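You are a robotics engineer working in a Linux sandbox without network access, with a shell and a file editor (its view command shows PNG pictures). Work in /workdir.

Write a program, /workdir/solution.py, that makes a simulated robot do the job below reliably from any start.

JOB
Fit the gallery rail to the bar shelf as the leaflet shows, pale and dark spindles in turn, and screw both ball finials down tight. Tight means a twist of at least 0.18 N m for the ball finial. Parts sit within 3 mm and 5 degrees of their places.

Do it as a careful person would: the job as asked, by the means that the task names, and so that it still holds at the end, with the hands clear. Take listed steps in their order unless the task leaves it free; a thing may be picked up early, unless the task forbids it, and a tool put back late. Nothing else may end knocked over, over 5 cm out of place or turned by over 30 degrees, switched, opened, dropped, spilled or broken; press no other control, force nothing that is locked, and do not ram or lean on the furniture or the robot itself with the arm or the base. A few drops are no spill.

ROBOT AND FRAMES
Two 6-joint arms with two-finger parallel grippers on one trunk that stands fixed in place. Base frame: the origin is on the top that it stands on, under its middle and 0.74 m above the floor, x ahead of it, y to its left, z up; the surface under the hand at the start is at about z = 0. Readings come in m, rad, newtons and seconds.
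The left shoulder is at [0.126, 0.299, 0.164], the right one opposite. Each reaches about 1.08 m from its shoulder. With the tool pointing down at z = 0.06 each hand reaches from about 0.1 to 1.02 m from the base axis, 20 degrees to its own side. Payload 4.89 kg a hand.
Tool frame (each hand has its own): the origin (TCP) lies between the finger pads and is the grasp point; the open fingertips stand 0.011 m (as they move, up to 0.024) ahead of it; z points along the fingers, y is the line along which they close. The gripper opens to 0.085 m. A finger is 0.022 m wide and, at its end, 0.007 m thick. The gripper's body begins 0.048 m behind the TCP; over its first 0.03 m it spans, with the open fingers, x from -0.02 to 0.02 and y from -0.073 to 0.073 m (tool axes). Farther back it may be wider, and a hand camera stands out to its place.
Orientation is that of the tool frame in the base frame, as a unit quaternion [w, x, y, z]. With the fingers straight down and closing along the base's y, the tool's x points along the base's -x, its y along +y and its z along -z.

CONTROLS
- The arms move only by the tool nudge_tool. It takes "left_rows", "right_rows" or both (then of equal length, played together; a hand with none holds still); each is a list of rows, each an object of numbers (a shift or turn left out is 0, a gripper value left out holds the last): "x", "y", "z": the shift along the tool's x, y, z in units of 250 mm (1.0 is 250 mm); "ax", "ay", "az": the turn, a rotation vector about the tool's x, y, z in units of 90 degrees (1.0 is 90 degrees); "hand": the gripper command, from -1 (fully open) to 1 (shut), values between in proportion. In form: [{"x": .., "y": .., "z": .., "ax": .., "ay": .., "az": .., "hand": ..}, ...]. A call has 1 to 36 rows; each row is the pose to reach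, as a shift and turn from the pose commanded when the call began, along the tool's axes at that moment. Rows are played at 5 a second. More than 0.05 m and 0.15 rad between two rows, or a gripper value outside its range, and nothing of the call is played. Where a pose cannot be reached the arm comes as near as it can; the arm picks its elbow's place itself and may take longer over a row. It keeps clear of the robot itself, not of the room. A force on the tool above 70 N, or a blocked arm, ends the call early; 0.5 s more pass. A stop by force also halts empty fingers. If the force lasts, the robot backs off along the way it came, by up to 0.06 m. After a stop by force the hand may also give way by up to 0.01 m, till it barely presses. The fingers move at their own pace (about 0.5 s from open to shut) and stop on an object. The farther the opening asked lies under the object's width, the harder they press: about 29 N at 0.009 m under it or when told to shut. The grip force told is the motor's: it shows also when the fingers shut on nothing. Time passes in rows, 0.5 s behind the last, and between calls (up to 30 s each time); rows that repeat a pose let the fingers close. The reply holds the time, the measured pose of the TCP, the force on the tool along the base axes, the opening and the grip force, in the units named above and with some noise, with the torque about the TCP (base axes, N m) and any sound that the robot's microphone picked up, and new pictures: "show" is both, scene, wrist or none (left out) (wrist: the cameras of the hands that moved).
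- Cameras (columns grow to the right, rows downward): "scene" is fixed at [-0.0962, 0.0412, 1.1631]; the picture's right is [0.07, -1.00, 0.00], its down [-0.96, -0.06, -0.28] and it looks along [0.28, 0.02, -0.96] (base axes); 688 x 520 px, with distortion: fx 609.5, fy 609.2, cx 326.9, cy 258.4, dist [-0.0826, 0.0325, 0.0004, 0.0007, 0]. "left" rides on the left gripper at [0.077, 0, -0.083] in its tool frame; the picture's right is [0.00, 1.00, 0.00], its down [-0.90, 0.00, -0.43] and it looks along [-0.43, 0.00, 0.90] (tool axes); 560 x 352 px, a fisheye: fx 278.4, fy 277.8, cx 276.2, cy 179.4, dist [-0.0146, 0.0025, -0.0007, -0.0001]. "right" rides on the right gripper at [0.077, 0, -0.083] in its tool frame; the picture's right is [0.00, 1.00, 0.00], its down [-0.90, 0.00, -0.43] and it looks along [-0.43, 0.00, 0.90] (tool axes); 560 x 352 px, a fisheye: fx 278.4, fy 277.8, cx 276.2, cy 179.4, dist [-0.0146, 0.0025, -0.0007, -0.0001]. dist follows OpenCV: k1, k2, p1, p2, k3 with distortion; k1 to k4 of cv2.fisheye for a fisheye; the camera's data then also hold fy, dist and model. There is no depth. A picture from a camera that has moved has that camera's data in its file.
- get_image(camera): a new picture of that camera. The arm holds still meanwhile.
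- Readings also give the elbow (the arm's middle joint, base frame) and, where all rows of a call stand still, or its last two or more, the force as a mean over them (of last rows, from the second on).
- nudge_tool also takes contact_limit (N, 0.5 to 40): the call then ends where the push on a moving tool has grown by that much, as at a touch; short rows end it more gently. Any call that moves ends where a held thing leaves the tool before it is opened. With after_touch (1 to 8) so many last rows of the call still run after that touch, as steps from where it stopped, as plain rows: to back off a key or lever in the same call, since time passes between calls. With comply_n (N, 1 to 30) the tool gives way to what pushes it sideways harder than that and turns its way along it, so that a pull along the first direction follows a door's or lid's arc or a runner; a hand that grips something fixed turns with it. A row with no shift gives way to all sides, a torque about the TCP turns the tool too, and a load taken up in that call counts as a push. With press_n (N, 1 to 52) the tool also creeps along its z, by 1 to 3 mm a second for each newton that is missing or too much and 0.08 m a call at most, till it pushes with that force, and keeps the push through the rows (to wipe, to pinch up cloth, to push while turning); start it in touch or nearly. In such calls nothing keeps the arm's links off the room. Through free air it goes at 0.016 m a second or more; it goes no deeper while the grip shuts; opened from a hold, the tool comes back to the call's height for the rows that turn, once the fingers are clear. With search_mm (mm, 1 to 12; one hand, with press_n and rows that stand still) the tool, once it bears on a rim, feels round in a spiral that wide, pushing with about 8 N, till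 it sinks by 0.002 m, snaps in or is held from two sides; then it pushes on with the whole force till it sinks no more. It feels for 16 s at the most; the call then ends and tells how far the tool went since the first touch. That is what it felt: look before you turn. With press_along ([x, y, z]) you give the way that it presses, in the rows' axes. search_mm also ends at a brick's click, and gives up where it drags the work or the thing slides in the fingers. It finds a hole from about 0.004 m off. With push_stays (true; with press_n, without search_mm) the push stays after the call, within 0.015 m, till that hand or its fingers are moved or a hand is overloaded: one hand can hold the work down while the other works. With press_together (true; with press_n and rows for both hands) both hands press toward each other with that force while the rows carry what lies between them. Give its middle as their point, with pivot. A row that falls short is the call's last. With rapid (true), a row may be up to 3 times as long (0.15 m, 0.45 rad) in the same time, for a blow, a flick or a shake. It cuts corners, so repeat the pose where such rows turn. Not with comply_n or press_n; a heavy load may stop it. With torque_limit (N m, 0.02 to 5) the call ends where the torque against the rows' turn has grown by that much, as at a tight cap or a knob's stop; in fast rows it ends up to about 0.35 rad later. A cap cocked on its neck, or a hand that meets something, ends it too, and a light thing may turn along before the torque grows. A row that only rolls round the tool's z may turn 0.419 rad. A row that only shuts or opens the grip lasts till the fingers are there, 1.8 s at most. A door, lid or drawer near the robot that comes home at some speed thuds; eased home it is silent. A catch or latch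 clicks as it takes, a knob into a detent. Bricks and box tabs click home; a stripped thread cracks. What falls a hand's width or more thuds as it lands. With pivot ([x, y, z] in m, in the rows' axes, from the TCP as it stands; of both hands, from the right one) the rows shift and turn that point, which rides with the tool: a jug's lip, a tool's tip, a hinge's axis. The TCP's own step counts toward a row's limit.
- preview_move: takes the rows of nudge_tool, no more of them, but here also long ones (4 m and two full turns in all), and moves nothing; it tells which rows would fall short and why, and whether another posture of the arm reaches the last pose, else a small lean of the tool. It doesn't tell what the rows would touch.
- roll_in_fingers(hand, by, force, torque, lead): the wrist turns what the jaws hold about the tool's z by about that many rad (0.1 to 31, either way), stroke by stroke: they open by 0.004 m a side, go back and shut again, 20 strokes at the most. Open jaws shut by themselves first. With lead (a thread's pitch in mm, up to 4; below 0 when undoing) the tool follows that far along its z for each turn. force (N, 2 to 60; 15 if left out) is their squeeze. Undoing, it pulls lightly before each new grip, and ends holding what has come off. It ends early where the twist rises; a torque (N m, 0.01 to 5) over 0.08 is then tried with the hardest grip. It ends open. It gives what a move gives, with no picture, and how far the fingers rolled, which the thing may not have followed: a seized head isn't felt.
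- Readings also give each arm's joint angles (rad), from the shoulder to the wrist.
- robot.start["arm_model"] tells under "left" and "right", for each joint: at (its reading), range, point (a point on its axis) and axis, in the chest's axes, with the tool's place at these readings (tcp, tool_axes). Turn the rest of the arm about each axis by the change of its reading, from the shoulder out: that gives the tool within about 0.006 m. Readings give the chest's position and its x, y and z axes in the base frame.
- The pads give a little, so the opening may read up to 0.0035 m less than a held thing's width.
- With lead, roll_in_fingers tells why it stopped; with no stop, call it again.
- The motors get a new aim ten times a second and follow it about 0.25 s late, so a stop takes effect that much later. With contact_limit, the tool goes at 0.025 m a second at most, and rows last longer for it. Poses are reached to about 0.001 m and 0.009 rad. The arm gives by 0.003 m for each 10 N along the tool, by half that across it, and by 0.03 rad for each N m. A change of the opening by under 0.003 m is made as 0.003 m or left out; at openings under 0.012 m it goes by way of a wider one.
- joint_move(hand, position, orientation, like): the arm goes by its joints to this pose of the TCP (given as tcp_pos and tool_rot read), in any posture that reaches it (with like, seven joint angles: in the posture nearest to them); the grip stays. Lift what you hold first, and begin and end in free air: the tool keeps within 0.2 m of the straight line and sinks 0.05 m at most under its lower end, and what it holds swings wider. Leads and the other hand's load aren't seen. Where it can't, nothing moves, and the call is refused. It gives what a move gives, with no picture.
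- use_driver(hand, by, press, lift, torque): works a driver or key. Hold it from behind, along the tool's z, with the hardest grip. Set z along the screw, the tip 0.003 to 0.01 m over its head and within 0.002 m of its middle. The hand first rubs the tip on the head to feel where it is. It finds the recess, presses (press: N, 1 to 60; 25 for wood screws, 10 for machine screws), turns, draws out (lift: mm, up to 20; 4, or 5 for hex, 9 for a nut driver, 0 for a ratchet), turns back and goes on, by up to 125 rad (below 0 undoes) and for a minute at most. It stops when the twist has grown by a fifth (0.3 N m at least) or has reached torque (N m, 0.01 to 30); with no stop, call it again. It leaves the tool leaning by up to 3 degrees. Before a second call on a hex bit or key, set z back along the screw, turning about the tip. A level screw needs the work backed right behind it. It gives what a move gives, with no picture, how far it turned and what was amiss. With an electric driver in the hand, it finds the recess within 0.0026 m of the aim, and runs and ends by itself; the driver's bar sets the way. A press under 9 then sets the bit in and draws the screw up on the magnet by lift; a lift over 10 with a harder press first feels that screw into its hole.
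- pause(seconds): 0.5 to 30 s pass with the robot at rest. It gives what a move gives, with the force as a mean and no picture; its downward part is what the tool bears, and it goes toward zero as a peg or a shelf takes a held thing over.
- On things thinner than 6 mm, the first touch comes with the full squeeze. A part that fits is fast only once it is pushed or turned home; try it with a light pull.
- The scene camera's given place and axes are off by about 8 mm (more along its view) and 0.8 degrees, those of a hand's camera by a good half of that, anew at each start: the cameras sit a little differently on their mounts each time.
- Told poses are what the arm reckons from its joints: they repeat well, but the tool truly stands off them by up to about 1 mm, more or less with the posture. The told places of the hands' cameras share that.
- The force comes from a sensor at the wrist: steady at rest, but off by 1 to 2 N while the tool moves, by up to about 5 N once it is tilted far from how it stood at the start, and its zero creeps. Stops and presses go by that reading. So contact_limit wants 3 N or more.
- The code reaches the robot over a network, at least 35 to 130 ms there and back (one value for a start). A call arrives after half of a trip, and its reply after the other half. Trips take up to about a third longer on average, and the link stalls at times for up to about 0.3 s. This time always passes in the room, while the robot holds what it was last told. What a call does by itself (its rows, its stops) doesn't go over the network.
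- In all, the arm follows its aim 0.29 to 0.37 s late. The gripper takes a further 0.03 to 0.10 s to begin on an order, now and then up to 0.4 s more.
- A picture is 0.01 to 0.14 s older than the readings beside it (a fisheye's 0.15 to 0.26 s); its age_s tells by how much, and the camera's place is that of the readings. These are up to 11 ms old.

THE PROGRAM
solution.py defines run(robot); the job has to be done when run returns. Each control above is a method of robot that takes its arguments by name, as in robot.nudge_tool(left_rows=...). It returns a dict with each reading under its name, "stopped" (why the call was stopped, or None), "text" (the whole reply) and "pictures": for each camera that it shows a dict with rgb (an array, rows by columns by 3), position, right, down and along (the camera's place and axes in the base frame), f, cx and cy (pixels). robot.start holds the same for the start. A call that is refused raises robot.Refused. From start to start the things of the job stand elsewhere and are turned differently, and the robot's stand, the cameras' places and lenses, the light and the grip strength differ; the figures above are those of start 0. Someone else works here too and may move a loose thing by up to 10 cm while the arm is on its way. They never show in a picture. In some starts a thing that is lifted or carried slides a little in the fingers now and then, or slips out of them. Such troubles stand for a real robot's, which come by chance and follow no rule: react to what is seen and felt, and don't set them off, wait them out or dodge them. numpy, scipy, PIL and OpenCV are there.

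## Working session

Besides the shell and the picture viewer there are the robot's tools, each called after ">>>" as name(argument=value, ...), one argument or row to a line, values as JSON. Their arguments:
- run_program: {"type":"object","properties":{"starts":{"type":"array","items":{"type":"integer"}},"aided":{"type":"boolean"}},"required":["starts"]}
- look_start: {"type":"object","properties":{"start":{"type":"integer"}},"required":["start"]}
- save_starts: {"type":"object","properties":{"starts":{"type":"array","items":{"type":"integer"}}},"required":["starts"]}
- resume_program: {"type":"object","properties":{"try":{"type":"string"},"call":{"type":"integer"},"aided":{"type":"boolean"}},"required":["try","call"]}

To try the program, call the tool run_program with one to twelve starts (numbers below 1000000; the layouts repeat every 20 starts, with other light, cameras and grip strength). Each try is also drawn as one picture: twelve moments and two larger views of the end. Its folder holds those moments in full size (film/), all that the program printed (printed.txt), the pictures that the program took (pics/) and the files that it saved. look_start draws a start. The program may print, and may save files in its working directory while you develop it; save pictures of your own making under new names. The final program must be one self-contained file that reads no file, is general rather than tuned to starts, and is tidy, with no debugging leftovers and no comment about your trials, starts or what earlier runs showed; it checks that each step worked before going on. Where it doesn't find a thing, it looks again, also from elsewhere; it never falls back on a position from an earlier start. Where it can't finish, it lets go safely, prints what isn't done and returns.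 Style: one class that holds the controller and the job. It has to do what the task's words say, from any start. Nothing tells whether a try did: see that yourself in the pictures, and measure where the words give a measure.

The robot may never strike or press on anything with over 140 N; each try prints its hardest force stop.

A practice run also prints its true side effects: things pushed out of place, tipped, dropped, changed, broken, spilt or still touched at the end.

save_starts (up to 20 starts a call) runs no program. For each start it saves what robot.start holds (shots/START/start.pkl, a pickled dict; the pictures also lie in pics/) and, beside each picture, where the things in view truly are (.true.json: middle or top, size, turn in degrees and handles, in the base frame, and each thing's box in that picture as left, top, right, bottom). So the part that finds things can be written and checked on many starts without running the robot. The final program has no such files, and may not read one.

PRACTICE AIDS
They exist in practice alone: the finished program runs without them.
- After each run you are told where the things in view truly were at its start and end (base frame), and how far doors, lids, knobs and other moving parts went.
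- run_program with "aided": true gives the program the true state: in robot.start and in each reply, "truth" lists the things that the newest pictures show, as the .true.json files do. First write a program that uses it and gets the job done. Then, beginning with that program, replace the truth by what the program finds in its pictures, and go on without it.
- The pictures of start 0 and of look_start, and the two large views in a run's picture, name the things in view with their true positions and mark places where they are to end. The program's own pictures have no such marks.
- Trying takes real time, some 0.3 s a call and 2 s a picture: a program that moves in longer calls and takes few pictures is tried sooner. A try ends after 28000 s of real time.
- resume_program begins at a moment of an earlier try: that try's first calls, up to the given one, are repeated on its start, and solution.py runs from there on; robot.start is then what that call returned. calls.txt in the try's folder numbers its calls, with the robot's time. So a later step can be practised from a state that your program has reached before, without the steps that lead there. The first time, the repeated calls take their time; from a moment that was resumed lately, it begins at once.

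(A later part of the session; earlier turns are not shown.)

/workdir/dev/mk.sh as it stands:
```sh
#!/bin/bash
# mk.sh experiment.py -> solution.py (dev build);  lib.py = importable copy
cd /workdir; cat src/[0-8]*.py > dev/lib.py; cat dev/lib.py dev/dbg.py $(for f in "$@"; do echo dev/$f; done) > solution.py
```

```bash
cd /workdir && cat dev/job.py && cat dev/dbg.py | head -120 && bash dev/mk.sh job.py && python -c "import ast;ast.parse(open('solution.py').read())" && wc -l solution.py
```

```text
def experiment(d):
    d.do_job()
    d.note('END', [(s.kind.name[0], s.tries, s.done) for s in d.seats if s.tries > 1 or not s.done])


import pickle, time, traceback
np.set_printoptions(precision=1, suppress=True, linewidth=220)
RESUME = None
class Dev(GalleryRailFitter):
    def __init__(self, robot):
        self.logf = open('log.txt', 'w'); self.callf = open('allcalls.txt', 'w'); self.shots = []; self.ncall = 0; self.tag = ''; self.text = ''
        if RESUME:
            self.__dict__.update(pickle.load(open('/workdir/runs/' + RESUME, 'rb'))); self.robot = robot; self.state.update(robot.start)
        else:
            self.start0 = dict(robot.start); super().__init__(robot)
    def note(self, *a):
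        if a[0] == '  rejected' and 'dark' in a[1] and float(a[1].split(' m')[1][:4]) < .4: return
        print('[%d %.0f #%d]' % (self.ncall, self.state['time_s'], len(self.shots)), *[round(float(x), 4) if isinstance(x, (float, np.floating)) else x for x in a], file=self.logf, flush=True)
        if a[0] == 'STEP': self.tag = a[1]; self.save()
    log = note
    def said(self):
        return [l[:110] for l in self.text.split('\n') if not l.startswith(('left_', 'right_', 'chest', 'time', 'stopped in')) and 'joints allow' not in l]
    def truth_of(self, part):
        T = [t for t in self.state.get('truth') or [] if t['name'] == part.kind.name]
        if not T: return ''
        t = min(T, key=lambda t: np.linalg.norm(part.middle - t['centre']))
        return 'err%s tilt %s' % ((part.middle - t['centre']) * 1000, t.get('tilt'))
    def describe(self, p):
        return '%s %s t%.0f m%.2f %s' % (p.kind.name, p.middle * 1000, tilt_of(p.axes) / DEG, p.match, self.truth_of(p))
    def describe_hold(self, hand, seen):
        old = self.held(hand); tool = self.pose(hand)[1]; foot = lambda p: p.middle - p.axes[:, 2] * p.kind.length / 2
        d = foot(seen) - foot(old); y = tool[:, 1]
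        return 'foot dx %.1f dy %.1f dz %.1f tilt %.1f %s' % (d @ np.cross(y, -Z) * 1000, d @ y * 1000, d[2] * 1000, tilt_of(seen.axes) / DEG, self.truth_of(seen))
    def describe_move(self, m):
        w = m.take
        return 'lean %.0f open %.0f cost %.1f/%.1f to %s %s t%.0f' % (np.arctan2(w.hold.axes[0, 2], -w.hold.axes[2, 2]) / DEG, w.opening * 1000, w.cost, m.cost, 'seat' if m.seat else 'bench', m.goal.middle * 1000, tilt_of(m.goal.axes) / DEG)
    def call(self, control, **k):
        self.ncall += 1
        r = super().call(control, **k); self.text = r['text']
        h = k.get('hand') or k.get('camera') or ('left' if 'left_rows' in k else 'right')
        print(self.ncall, round(self.state['time_s'], 1), control, h, len(k.get(h + '_rows', [])), {a: b for a, b in k.items() if 'rows' not in a and a not in ('hand', 'camera')},
              np.array(self.state[h + '_tcp_pos']) * 1000, self.force(h), np.array(self.state[h + '_moment']) * 100, self.width(h), self.joints(h) / DEG, r.get('stopped'), [l for l in self.said() if 'joints allow' not in l and l != 'taken'], file=self.callf, flush=True)
        if r.get('stopped') and 'contact_limit' not in k and 'search_mm' not in k and control != 'roll_in_fingers' or 'left the tool' in str(r.get('stopped')): self.note('STOPPED', control, r['stopped'])
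        for l in self.said():
            if 'leant' in l or 'out of reach' in l or 'sound' in l or 'heard' in l or 'thud' in l or 'crack' in l: self.note('NOTE', l)
        return r
    def travel(self, hand, posture, *a, **k):
        ok = super().travel(hand, posture, *a, **k)
        if not ok: self.note('NOT ARRIVED', hand, posture / DEG, self.joints(hand) / DEG, self.said())
        return ok
    def view_of(self, hand, picture, opening):
        self.shots.append(dict(picture, hand=hand, opening=opening, tag=self.tag, truth=self.state.get('truth'), call=self.ncall,
                               mount=self.mount[hand], told=self.told_mount[hand], wood=self.wood.get(hand),
                               known=[(p.kind.name, p.middle, p.axes) for p in self.known()]))
        return super().view_of(hand, picture, opening)
    def save(self):
        pickle.dump(dict(start=self.start0, shots=self.shots), open('shots.pkl', 'wb'))
def run(robot):
    d = Dev(robot); t0 = time.time()
    try: experiment(d)
    except Exception: d.note(traceback.format_exc()); print('EXC')
    d.note('real', time.time() - t0); d.save()
2025 solution.py
```

```bash
cd /workdir && cat src/00_head.py src/20_class.py
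```

```text
"""Fits the gallery rail to the bar shelf: spindles, end posts, hand rail, ball finials.

Everything is found with the two hand cameras, which are first calibrated on the shelf's row of holes.
Lengths are in metres, angles in radians, places in the base frame.
"""
from contextlib import suppress
from functools import cache
from itertools import combinations, product
from types import SimpleNamespace

import cv2
import numpy as np
from scipy.ndimage import minimum_filter1d
from scipy.optimize import least_squares
from scipy.spatial import cKDTree
from scipy.spatial.transform import Rotation


class Item(SimpleNamespace):
    """A plain record that equals itself alone."""
    __eq__, __ne__, __hash__ = object.__eq__, object.__ne__, object.__hash__


class Setback(Exception):
    """A step that did not work out as things stood."""


# A fit to pictures that show too little ends in a ValueError.
TROUBLES = (Setback, ValueError)

X, Y, Z = np.eye(3)
DEG = np.pi / 180

# The robot.
SIDE = {'left': 1, 'right': -1}
OTHER = {'left': 'right', 'right': 'left'}
UPPER_ARM, FOREARM, WRIST_SHIFT, WRIST_LINK, TOOL_LENGTH = 0.425, 0.392, 0.134, 0.1, 0.242
LINK_BULGES = (0.0, 0.026, 0.008, 0.03, 0.0, 0.004, 0.0)
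JOINT_LOW = np.array([-0.9, -1.3, 0.3, -1.0, 0.4, -2.95])
JOINT_HIGH = np.array([2.2, 1.7, 2.8, 4.6, 2.74, 2.95])
JOINT_COST = np.array([2.0, 2.0, 1.5, 1.0, 1.0, 0.8])
PARKED = np.array([1.05, -0.1, 0.4, 0.3, 1.571, 0.0])
FULL_OPENING, AMPLE_ROOM = 0.085, 0.018
POOR_WAY = 2.6

# The kit.
SHELF_TOP, HOLE_INSET = 0.034, 0.025
PITCH, HOLE_RADIUS = 0.042, 0.004
STUD_AT, STUD_TOP, STUD_RADIUS = 0.168, 0.119, 0.003
TENON, RAIL_TOP = 0.01, 0.074
TIGHT, JUST_TIGHT = 0.27, 0.22
LEAFLET_LEAN = 21 * DEG

# Turned parts have their axis along z: cylinders as (from, to, radius) up from the foot, balls as (height, radius).
# Boxes have their length along x. A part is pinched at the first of its `grips`, given from its middle, where it is
# `width` across, with the fingertips `depth` beyond that point; it comes to its seat from `rise` above. The other
# grips serve to fetch a lying part out of a tight place.
SPINDLE = dict(length=0.083, width=0.0145, grips=(0.024, -0.0095, -0.0285), depth=0.021, rise=0.04, balls=[],
               cylinders=np.array([(0, 83, 3.7), (10, 16, 8.5), (10, 70, 5.6), (21, 47, 7), (25, 39, 8.7),
                                   (61, 70, 7)]) / 1000)
PALE = Item(name='pale spindle', material='pale', **SPINDLE)
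DARK = Item(name='dark spindle', material='dark', **SPINDLE)
POST = Item(name='end post', material='wood', length=0.06, width=0.022, grips=(0.019, 0.0), depth=0.018,
            rise=0.11, balls=[], cylinders=np.array([(0, 14, 11), (0, 60, 10), (46, 60, 11)]) / 1000)
FINIAL = Item(name='ball finial', material='brass', length=0.034, width=0.027, grips=(0.0035,), depth=0.011, rise=0.035,
              balls=[(0.0205, 0.0135)], cylinders=np.array([(0, 14, 10)]) / 1000)
RAIL = Item(name='hand rail', material='wood', length=0.38, width=0.024, grips=(0.0,), depth=0.007, rise=0.055,
            half=np.array([0.19, 0.012, 0.007]))
RAIL_ON_EDGE = Item(name='hand rail', material='wood', length=0.38, width=0.014, grips=(0.007,), depth=0.005,
                    rise=0.055, half=np.array([0.19, 0.007, 0.012]))
SHELF = Item(name='bar shelf', material='wood', length=0.39, half=np.array([0.195, 0.08, 0.017]))

# The leaflet's steps: each part, its place along the row of holes, and the height of its middle over the shelf.
STEPS = ([(PALE, k * PITCH, 0.0315) for k in (-3, -1, 1, 3)] + [(DARK, k * PITCH, 0.0315) for k in (-2, 0, 2)]
         + [(POST, k * STUD_AT, 0.03) for k in (-1, 1)] + [(RAIL, 0, 0.067)]
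         + [(FINIAL, k * STUD_AT, 0.091) for k in (-1, 1)])

# The clear middle of the bench, and the corners of the space in which parts are carried.
OPEN_BENCH = np.array([0.4, 0.1, 0.0])
CARRY_WITHIN = np.array([(0.14, -0.33, 0.0), (0.52, 0.42, 0.21)])

# The bench in stretches: the hand that pictures each, its middle, half its width, and the camera's places.
STRETCHES = [
    ('left', (0.23, -0.28), 0.22, [(0.23, -0.2, 0.33), (0.33, -0.08, 0.3), (0.16, -0.08, 0.28)]),
    ('right', (0.32, 0.38), 0.22, [(0.24, 0.27, 0.3), (0.42, 0.38, 0.27), (0.36, 0.22, 0.31), (0.27, 0.33, 0.28)]),
    ('right', (0.15, 0.04), 0.24, [(0.14, 0.12, 0.33), (0.2, -0.04, 0.33), (0.3, 0.06, 0.3)]),
    ('right', (0.46, 0.14), 0.22, [(0.46, 0.22, 0.33), (0.42, 0.04, 0.35), (0.33, 0.14, 0.3)]),
    ('right', (0.5, 0.42), 0.2, [(0.42, 0.38, 0.27), (0.5, 0.28, 0.3), (0.36, 0.25, 0.3)]),
]

# Colours as log(red / green), log(green / blue) and log(green), less those of the shelf's wood:
# material, mean, spread, and how closely the first two go together.
COLOURS = [
    ('table', (-0.035, -0.19, -0.5), (0.025, 0.035, 0.45), 0.5),
    ('table', (-0.012, -0.17, -1.15), (0.028, 0.045, 0.35), 0.85),
    ('wood', (0.03, 0.0, -0.25), (0.035, 0.06, 0.5), 0.8),
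    ('pale', (-0.15, -0.2, -0.45), (0.025, 0.035, 0.4), 0.7),
    ('dark', (0.03, -0.18, -1.45), (0.065, 0.06, 0.28), 0.8),
    ('dark', (0.045, -0.195, -1.0), (0.045, 0.06, 0.3), 0.9),
    ('dark', (-0.11, -0.3, -0.85), (0.035, 0.035, 0.35), 0.7),
    ('grey', (-0.275, -0.37, -0.1), (0.025, 0.03, 0.45), 0.4),
    ('black', (-0.27, -0.39, -1.4), (0.05, 0.06, 0.4), 0.4),
    ('black', (-0.14, -0.3, -1.75), (0.05, 0.055, 0.25), 0.7),
    ('mat', (-0.475, -0.26, -0.5), (0.04, 0.04, 0.5), 0.0),
    ('cloth', (-0.085, 0.47, -0.1), (0.018, 0.13, 0.35), 0.4),
    ('brass', (0.02, 0.45, -0.5), (0.045, 0.13, 0.4), 0.5),
    ('brass', (-0.14, 0.2, 0.3), (0.06, 0.11, 0.25), 0.85),
]

class GalleryRailFitter:
    """The controller and the job.

    One arm works at a time while the other is parked. Each part is found, measured from close by, brought to its seat
    by touch, and then checked in a picture; after a setback the program looks again and goes on from how things stand.
    """

    def __init__(self, robot):
        self.robot = robot
        self.state = dict(robot.start)
        self.random = np.random.default_rng(0)
        self.aim = {hand: self.pose(hand) for hand in SIDE}
        self.opening = dict.fromkeys(SIDE, FULL_OPENING)
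        self.load = dict.fromkeys(SIDE)
        self.came_by = dict.fromkeys(SIDE, PARKED[None])
        self.shoulder, self.told_mount = {}, {}
        for hand in SIDE:
            self.shoulder[hand] = np.add(self.state['chest position'], self.state['arm_model'][hand]['point'][0])
            eye, axes = self.told_camera(self.state['pictures'][hand])
            place, tool = self.pose(hand)
            self.told_mount[hand] = (tool.T @ (eye - place), tool.T @ axes)
        self.mount = dict(self.told_mount)
        self.wood, self.shelf, self.shelf_level = {}, None, {}
        self.seats = [Item(kind=kind, along=along, up=up, filled=False, done=False, proud=0, tries=0)
                      for kind, along, up in STEPS]
        self.loose, self.clutter, self.blocked = [], cKDTree(np.zeros((0, 3))), []
        self.hand, self.stretch, self.set_aside = 'left', 0, None
        self.set_up_room()

    # ------------------------------------------------------------ readings

    def call(self, control, **arguments):
        try:
            reply = getattr(self.robot, control)(**arguments)
        except self.robot.Refused as refusal:
            raise Setback(f'{control} was refused: {refusal}') from refusal
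        self.state.update(reply)
        return reply

    def pose(self, hand):
        w, x, y, z = self.state[hand + '_tool_rot']
        return np.array(self.state[hand + '_tcp_pos']), Rotation.from_quat([x, y, z, w]).as_matrix()

    def joints(self, hand):
        return np.delete(self.state[hand + '_joint angles'], 2)

    def force(self, hand):
        return np.array(self.state[hand + '_contact_force'])

    def width(self, hand):
        return self.state[hand + '_gripper_width']

    # ------------------------------------------------------------ the arms' shape

    def chain(self, hand, joints):
        """Joint places, link directions and the tool's pose, for one posture or for rows of them."""
        s, q = SIDE[hand], np.asarray(joints)[..., None]
        ahead = np.cos(q[..., 0, :]) * X - s * np.sin(q[..., 0, :]) * Y
        inward = -s * np.cross(Z, ahead)
        upper, fore, drop = (np.sin(t) * ahead + np.cos(t) * Z for t in
                             (q[..., 1, :], q[..., 1, :] + q[..., 2, :], q[..., 1, :] + q[..., 2, :] - q[..., 3, :]))
        link = -s * np.cross(inward, drop)
        elbow = self.shoulder[hand] + UPPER_ARM * upper
        wrist = elbow + FOREARM * fore
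        centre = wrist + WRIST_SHIFT * inward + WRIST_LINK * link
        z = inward * np.cos(q[..., 4, :]) - drop * np.sin(q[..., 4, :])
        x = s * np.cross(z, link) * np.sin(q[..., 5, :]) - link * np.cos(q[..., 5, :])
        return Item(inward=inward, link=link, elbow=elbow, wrist=wrist, centre=centre,
                    place=centre + TOOL_LENGTH * z, axes=np.stack([x, np.cross(z, x), z], -1))

    def postures(self, hand, places, axes):
        """The elbow-up joint angles for rows of tool poses, and which of these can be reached."""
        s, z = SIDE[hand], axes[..., 2]
        d = places - TOOL_LENGTH * z - self.shoulder[hand]
        span = np.hypot(d[..., 0], d[..., 1])
        bearing = np.arctan2(d[..., 1], d[..., 0]) + s * np.arcsin(np.minimum(WRIST_SHIFT / span, 1))
        ahead = np.cos(bearing)[..., None] * X + np.sin(bearing)[..., None] * Y
        pitch = np.arctan2(-(z * ahead).sum(-1), -z[..., 2])
        link = np.cos(pitch)[..., None] * ahead - np.sin(pitch)[..., None] * Z
        out, up = ((d - WRIST_LINK * link) * ahead).sum(-1), (d - WRIST_LINK * link)[..., 2]
        cosine = np.clip((out ** 2 + up ** 2 - UPPER_ARM ** 2 - FOREARM ** 2) / (2 * UPPER_ARM * FOREARM), -1, 1)
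        elbow = np.arccos(cosine)
        lift = np.arctan2(out, up) - np.arctan2(FOREARM * np.sin(elbow), UPPER_ARM + FOREARM * cosine)
        q = np.stack([-s * bearing, lift, elbow, lift + elbow - pitch, np.arccos(-s * np.cross(ahead, z)[..., 2]),
                      s * np.arctan2(-(link * axes[..., 1]).sum(-1), -(link * axes[..., 0]).sum(-1))], -1)
        return q, np.all((q > JOINT_LOW) & (q < JOINT_HIGH), -1) & (span > WRIST_SHIFT + 0.03)

    def arm_rods(self, hand, c):
        """The links as (start, end, radius): shoulder, upper arm, elbow, forearm and the wrist's three."""
        top, i, z = self.shoulder[hand], c.inward, c.axes[..., 2]
        return [(top + 0.06 * i, top + 0.155 * i, 0.08), (top + 0.138 * i, c.elbow + 0.138 * i, 0.052),
                (c.elbow + 0.02 * i, c.elbow + 0.15 * i, 0.058), (c.elbow + 0.007 * i, c.wrist + 0.007 * i, 0.04),
                (c.wrist - 0.013 * i, c.wrist + 0.127 * i, 0.042),
                (c.centre - 0.12 * c.link, c.centre, 0.042), (c.centre - 0.02 * z, c.centre + 0.07 * z, 0.042)]

    def arm_solids(self, hand, posture):
        c = self.chain(hand, posture)
        camera = c.place + c.axes @ hand_balls(FULL_OPENING)[1][0, :3]
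        return ([rod(*link) for link in self.arm_rods(hand, c)]
                + [rod(c.centre, c.place - 0.04 * c.axes[:, 2], 0.075), rod(c.centre, camera, 0.035)])

    # ------------------------------------------------------------ finding a way

    def set_up_room(self):
        """The bounds that the arms keep to, the robot's own parts, and room for what is not yet seen."""
        self.bounds = [box([1.17, 0, 0], np.eye(3), [1, 3, 3]), box([0, -1.07, 0], np.eye(3), [3, 1, 3]),
                       box([0, 1.11, 1.13], np.eye(3), [3, 1, 2]), box([0, 1.19, 0], np.eye(3), [3, 1, 3])]
        self.bases = {hand: rod(top * [1, 1, 0], top, 0.068) for hand, top in self.shoulder.items()}
        self.mast = [rod([0, 0, 0], [0, 0, 0.05], 0.052), box([0, 0, 0.08], np.eye(3), [0.14, 0.1, 0.04]),
                     rod([0, 0, 0.1], [-0.15, 0, 0.8], 0.03), rod([-0.15, -0.05, 0.85], [-0.15, 0.05, 0.85], 0.09)]
        self.idle = {hand: self.arm_solids(hand, PARKED) for hand in SIDE}
        self.leaflet = box([0.59, -0.3, 0.135], np.eye(3), [0.42, 0.56, 0.27])
        self.unseen = [box([0.3, 0.1, 0.06], np.eye(3), [0.4, 1.0, 0.12])]

    def known(self, but=None):
        """The shelf, the parts fitted to it and the loose parts."""
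        if self.shelf is None:
            return []
        fitted = [self.seated(seat) for seat in self.seats if seat.filled and seat is not but]
        return [self.shelf_body()] + fitted + [part for part in self.loose if part is not but]

    def obstacles(self, but=None):
        solids = [self.leaflet] + self.unseen + [solid_of(part) for part in self.known(but)]
        for along in (-STUD_AT, STUD_AT) if self.shelf else ():
            if getattr(but, 'along', None) != along:
                top = self.on_shelf(self.shelf, along, 0, STUD_TOP - SHELF_TOP - STUD_RADIUS)
                solids.append(rod(top * [1, 1, 0], top, STUD_RADIUS))
        return solids

    def clearance(self, hand, postures, opening=None, but=None, moving=False):
        return self.rooms(hand, postures, opening, but, moving).min(1)

    def rooms(self, hand, postures, opening=None, but=None, moving=False):
        """For each posture, the room left beyond the safety margins: round the hand, and round the arm.

        On the move, the hand and its load keep wider of things, take nothing between the open fingers, and stay above
        all that may lie about on the bench.
        """
        c = self.chain(hand, np.atleast_2d(postures))
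        opening = self.opening[hand] if opening is None else opening
        fingers, body = hand_balls(opening)
        local = np.vstack([fingers, body + [0, 0, 0, 0.003]])
        if moving:
            jaws = [(0, side * opening / 4, finger_reach(0) - 0.01, 0.011) for side in (-1, 0, 1)]
            local = np.vstack([local, balls_of(self.load[hand]) if self.load[hand] else jaws]) + [0, 0, 0, 0.008]
        links, counts = self.arm_rods(hand, c), (5, 9, 4, 11, 5, 4, 3)
        points = np.concatenate([c.place[:, None] + local[:, :3] @ c.axes.transpose(0, 2, 1)]
                                + [np.linspace(a, b, count, axis=1) for (a, b, _), count in zip(links, counts)], 1)
        radii = np.append(local[:, 3], np.repeat([radius + 0.005 for _, _, radius in links], counts))
        bulges = np.append(np.zeros(len(local)), np.repeat(LINK_BULGES, counts))
        room = points[..., 2] - radii - bulges - 0.04 * moving
        room = np.minimum(room + 0.01 * (room > 0), AMPLE_ROOM)
        own = self.mast + [self.bases[OTHER[hand]]] + self.idle[OTHER[hand]]
        # The robot keeps wide of itself: room from its own parts counts for less.
        for solids, wide, worth in ((self.bounds + self.obstacles(but), radii + bulges, 1), (own, radii + 0.012, 0.3)):
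            low, high = (points - wide[:, None]).min(1), (points + wide[:, None]).max(1)
            for solid in solids:
                size = np.abs(solid.axes) @ solid.half + solid.radius + AMPLE_ROOM / worth
                near = np.all((low < solid.centre + size) & (high > solid.centre - size), 1)
                if near.any():
                    gap = distance_to(solid, points[near]) - wide
                    room[near] = np.minimum(room[near], np.minimum(gap, gap * worth))
        tool, tool_radii = points[:, len(fingers):len(local)], local[len(fingers):, 3]
        gaps = [room[:, :len(local)], distance_to(self.bases[hand], tool) - tool_radii - 0.015]
        for a, b, radius in links[:5]:
            along = (b - a)[:, None]
            t = np.clip(((tool - a[:, None]) * along).sum(-1) / (along ** 2).sum(-1), 0, 1)
            gaps.append(np.linalg.norm(tool - a[:, None] - t[..., None] * along, axis=-1) - tool_radii - radius - 0.017)
        return np.column_stack([np.hstack(gaps).min(1), room[:, len(local):].min(1)])

    def route(self, hand, start, goal):
        """A clear way between two postures, as a dense list of postures: straight if it can be, else by detours.

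        A part is carried low and well within the bench where that is possible, so that it comes to no harm if it slips.
        """
        def leg(a, b):
            return np.linspace(a, b, int(np.abs((b - a) * JOINT_COST).max() / 0.04) + 2)

        def room(postures):
            return self.rooms(hand, postures, moving=True)

        def straying(postures):
            places = self.chain(hand, postures).place
            return np.maximum(low - places, places - high).max(-1) * (self.load[hand] is not None)

        def clear(a, b):
            # A margin may be short at the two ends, as long as it grows on the way: the hand's has to do so soon.
            way = leg(a, b)
            gone = np.abs((way[:, None] - [start, goal]) * JOINT_COST).max(-1, keepdims=True)
            need = np.minimum(margins + np.maximum(margins * (-2, 0), 0.0125) * (gone - 0.12), 0).min(1)
            return all(np.all(room(way[::stride]) >= need[::stride]) for stride in (5, 1))

        def steps_from(posture, toward):
            """A few postures to go on to: straight up, low on the way, turned a little, or back as the arm came."""
            here, there = self.chain(hand, posture), self.chain(hand, toward)
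            raised, reached = self.postures(hand, here.place + np.outer((0.05, 0.12), Z), np.array([here.axes] * 2))
            places = here.place + (there.place - here.place) * self.random.random((30, 1))
            places = np.column_stack([self.random.normal(places[:, :2], 0.06), self.random.uniform(0.13, 0.24, 30)])
            axes = self.chain(hand, posture + (toward - posture) * self.random.random((30, 1))).axes
            between, within = self.postures(hand, places, axes)
            near = posture + self.random.normal(0, 0.45, (40, 6)) / JOINT_COST
            near = near[np.all((near > JOINT_LOW) & (near < JOINT_HIGH), 1)]
            near = near[self.chain(hand, near).place[:, 2] > min(here.place[2], 0.2)]
            for steps, most in ((raised[reached], 2), (between[within], 3), (near, 3),
                                (self.came_by[hand], 8 * (slack > 0))):
                steps = steps[straying(steps) <= slack]
                if len(steps):
                    yield from (step for step in steps[room(steps).min(1) > 0][:most] if clear(posture, step))

        def joined(first, last):
            way = first + last[::-1]
            length = np.abs(np.diff(way, axis=0) * JOINT_COST).max(1).sum()
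            return Item(way=way, link=(first[-1], last[-1]), length=length, slack=0)

        margins, ends = room([start, goal]), self.chain(hand, np.array([start, goal])).place
        low, high = np.vstack([ends - 0.03, CARRY_WITHIN[0]]).min(0), np.vstack([ends + 0.03, CARRY_WITHIN[1]]).max(0)
        ways, plans = ([[start]], [[goal]]), [joined([start], [goal])]
        for slack in np.maximum(np.arange(-6, 34) * 0.012, 0):
            for plan in sorted((plan for plan in plans if plan.slack <= slack), key=lambda plan: plan.length)[:12]:
                plan.slack = straying(leg(*plan.link)).max() - 0.02 if clear(*plan.link) else np.inf
                if plan.slack <= slack:
                    self.came_by[hand] = np.vstack([plan.way[-2::-1], self.came_by[hand]])[:8]
                    return np.vstack([leg(a, b) for a, b in zip(plan.way, plan.way[1:])])
            for side, toward in zip(ways, (goal, start)):
                way = side[self.random.integers(len(side))]
                fresh = [way + [step] for step in steps_from(way[-1], toward)]
                pairs = product(fresh, ways[1]) if side is ways[0] else product(ways[0], fresh)
                plans += [joined(first, last) for first, last in pairs]
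                side += fresh
        return None

    def effort(self, hand, posture):
        return np.abs((posture - self.joints(hand)) * JOINT_COST).max(-1)

    # ------------------------------------------------------------ moving

    def play(self, hand, poses, opening=None, **options):
        """Plays tool poses as rows. Returns why the robot stopped, or None."""
        if opening is not None:
            self.opening[hand] = opening
        for first in range(0, len(poses), 36):
            place, axes = self.aim[hand]
            rows = []
            for to_place, to_axes in poses[first:first + 36]:
                values = (*(axes.T @ (to_place - place) / 0.25), *(turn_of(axes.T @ to_axes) / (np.pi / 2)))
                rows.append(dict(zip(('x', 'y', 'z', 'ax', 'ay', 'az'), map(float, values))))
                if opening is not None:
                    rows[-1]['hand'] = float(1 - 2 * opening / FULL_OPENING)
            stopped = self.call('nudge_tool', **{hand + '_rows': rows}, **options)['stopped']
            self.aim[hand] = (to_place, to_axes)
            if stopped or 'press_n' in options or self.is_off(hand, to_place, to_axes):
                self.aim[hand] = self.pose(hand)
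            if stopped:
                return stopped
        return None

    def is_off(self, hand, place, axes, shift=0.003, angle=0.02):
        at, tool = self.pose(hand)
        return np.linalg.norm(at - place) > shift or np.linalg.norm(turn_of(tool.T @ axes)) > angle

    def straight(self, hand, place, axes=None, step=0.03, start=None):
        """Poses on a straight line from the present aim."""
        from_place, from_axes = start or self.aim[hand]
        spin = np.zeros(3) if axes is None else turn_of(from_axes.T @ axes)
        count = int(max(np.linalg.norm(place - from_place) / step, np.linalg.norm(spin) / 0.12)) + 1
        return [(from_place + (place - from_place) * t, from_axes @ turn(spin * t))
                for t in np.linspace(0, 1, count + 1)[1:]]

    def slide(self, hand, place, axes=None, step=0.03, **options):
        return self.play(hand, self.straight(hand, place, axes, step), **options)

    def shift(self, hand, shifts, **options):
        """Plays shifts, along the base's axes, from the pose that was last commanded."""
        place, axes = self.aim[hand]
        return self.play(hand, [(place + shift, axes) for shift in shifts], **options)

    def travel(self, hand, posture, settle=0, opening=None):
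        """Goes to a posture by a clear way, with the other arm parked. Tells whether it got there."""
        if posture is not PARKED:
            self.park(OTHER[hand])
            self.hand = hand
        if opening is not None:
            self.opening[hand] = max(opening, self.opening[hand])
        way = self.route(hand, self.joints(hand), posture)
        if way is None:
            return False
        c = self.chain(hand, way)
        # The joints lag unevenly, so the arm goes slowly wherever it passes near something.
        room = minimum_filter1d(self.clearance(hand, way, moving=True), 9)
        pace = np.interp(room, (0.004, AMPLE_ROOM), (0.35, 0.75 if self.load[hand] else 1))
        poses, last = [], 0
        for i in range(2, len(way)):
            stride = max(np.linalg.norm(c.place[i] - c.place[last]) / 0.042, np.abs(way[i] - way[last]).max() / 0.2,
                         np.linalg.norm(turn_of(c.axes[last].T @ c.axes[i])) / 0.135)
            if stride > pace[i] and last < i - 1:
                last = i - 1
                poses.append((c.place[last], c.axes[last]))
        poses += [(c.place[-1], c.axes[-1])] * (1 + settle)
        stopped = self.play(hand, poses, opening)
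        if stopped:
            raise Setback(f'the {hand} arm was stopped on its way: {stopped}')
        return not self.is_off(hand, *poses[-1], 0.006, 0.04)

    def grip(self, hand, opening):
        self.play(hand, [self.aim[hand]], opening)

    def park(self, hand):
        tries = 0
        while np.abs(self.joints(hand) - PARKED).max() > 0.1:
            if tries == 2:
                raise Setback(f'the {hand} arm could not be parked')
            self.travel(hand, PARKED)
            tries += 1

    def raise_arms(self):
        """Lifts both hands from wherever they start and draws each to its own side."""
        for hand in sorted(SIDE, key=lambda h: SIDE[h] * self.pose(h)[0][1], reverse=True):
            place, axes = self.pose(hand)
            above = np.array([place[0], min(place[1], 0.5), 0.4])
            self.play(hand, self.straight(hand, above)
                      + self.straight(hand, np.array([0.4, 0.27 * SIDE[hand], 0.45]), None, 0.04, (above, axes)))
        self.idle['left'] = self.arm_solids('left', self.joints('left'))
        self.park('right')
        self.idle['left'] = self.arm_solids('left', PARKED)

    # ------------------------------------------------------------ cameras

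    @staticmethod
    def told_camera(picture):
        axes = np.column_stack([picture[name] for name in ('right', 'down', 'along')])
        return np.array(picture['position']), Rotation.from_matrix(axes).as_matrix()

    def shoot(self, hand):
        return self.view_of(hand, self.call('get_image', camera=hand)['pictures'][hand], self.width(hand))

    def view_of(self, hand, picture, opening):
        """A picture with its camera's data, the tool's pose and the pixels that the fingers leave free."""
        eye, axes = self.told_camera(picture)
        tool = axes @ self.told_mount[hand][1].T
        view = Item(hand=hand, place=eye - tool @ self.told_mount[hand][0], tool=tool,
                    rgb=picture['rgb'].astype(np.float32), dist=np.array(picture['dist']),
                    focus=np.array([picture['f'], picture['fy']]), middle=np.array([picture['cx'], picture['cy']]))
        self.mount_view(view)
        free = np.zeros(view.rgb.shape[:2], np.uint8)
        cv2.circle(free, view.middle.astype(int), int(1.02 * view.focus[0]), 1, -1)
        fingers, body = hand_balls(opening)
        for ball in np.vstack([fingers, body[2:-3]]):
            centre = view.place + tool @ ball[:3]
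            size = view.focus[0] * (ball[3] + 0.003) / np.linalg.norm(centre - view.eye)
            cv2.circle(free, project(view, centre).astype(int), int(size) + 1, 0, -1)
        view.free = free.astype(np.float32)
        if hand in self.wood:
            view.shares = materials(view.rgb, self.wood[hand])
        return view

    def mount_view(self, view, mount=None):
        offset, axes = mount or self.mount[view.hand]
        view.eye, view.axes = view.place + view.tool @ offset, view.tool @ axes
        return view

    def viewpoints(self, hand, target, eyes, downs):
        """The eyes, of these, from which the camera can picture the target, and the postures that go with them."""
        offset, mount = self.mount[hand]
        eyes, downs = map(np.array, zip(*product(eyes, downs)))
        axes = frame(target - eyes, np.cross(downs, target - eyes)) @ turn(-0.17 * X) @ mount.T
        postures, good = self.postures(hand, eyes - axes @ offset, axes)
        # From behind the mast, the hand would hardly find its way back.
        good &= postures[:, 0] < 1.5
        good[good] = self.clearance(hand, postures[good], self.looking_opening(hand), moving=True) > 0.002
        return eyes[good], postures[good]

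    def looking_opening(self, hand):
        return None if self.load[hand] else FULL_OPENING

    def picture_from(self, hand, postures):
        for posture in postures[:4]:
            if self.travel(hand, posture, 2, self.looking_opening(hand)):
                return [self.shoot(hand)]
        return []

    def look(self, hand, target, eye, downs):
        """A list of one picture of the target, from this place or the nearest that the camera can get to."""
        eyes = [eye + up * Z + aside * heading(a) for up in (0, 0.04, 0.09) for aside, a in
                [(0, 0)] + list(product((0.04, 0.09), np.arange(4) * np.pi / 2))]
        eyes, postures = self.viewpoints(hand, target, eyes, downs)
        order = np.argsort(np.linalg.norm(eyes - eye, axis=1) + 0.01 * self.effort(hand, postures))
        return self.picture_from(hand, postures[order])

    def look_round(self, hand, target, distance, count, but=None):
        """Pictures of a target from directions well apart, in which nothing stands before it."""
        around = [heading(a * DEG) for a in range(0, 360, 30)]
        eyes = [target + distance * far * (np.cos(lean) * Z + np.sin(lean) * out)
                for far, lean in ((1, 0.35), (1, 0.7), (1.4, 0.6)) for out in around]
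        solids = self.obstacles(but)[1:] + self.mast + list(self.bases.values())
        solids = [solid for solid in solids if distance_to(solid, target) > 0]
        eyes, postures = self.viewpoints(hand, target, eyes, around)
        lines = target + unit(eyes - target)[:, None] * np.arange(0.02, 0.1, 0.01)[:, None]
        gaps = np.min([distance_to(solid, lines).min(1) for solid in solids], 0)
        merit = 40 * np.minimum(gaps, 0.014) - np.linalg.norm(eyes - target, axis=1) / distance * 0.6
        views = []
        for _ in range(count):
            apart = np.min([np.arccos(np.clip(unit(eyes - target) @ unit(view.eye - target), -1, 1)) for view in views]
                           + [1 - 0.3 * unit(eyes - target)[:, 2] ** 2 * (not views)], 0)
            views += self.picture_from(hand, postures[np.argsort(0.12 * self.effort(hand, postures) - apart - merit)])
        return views
```

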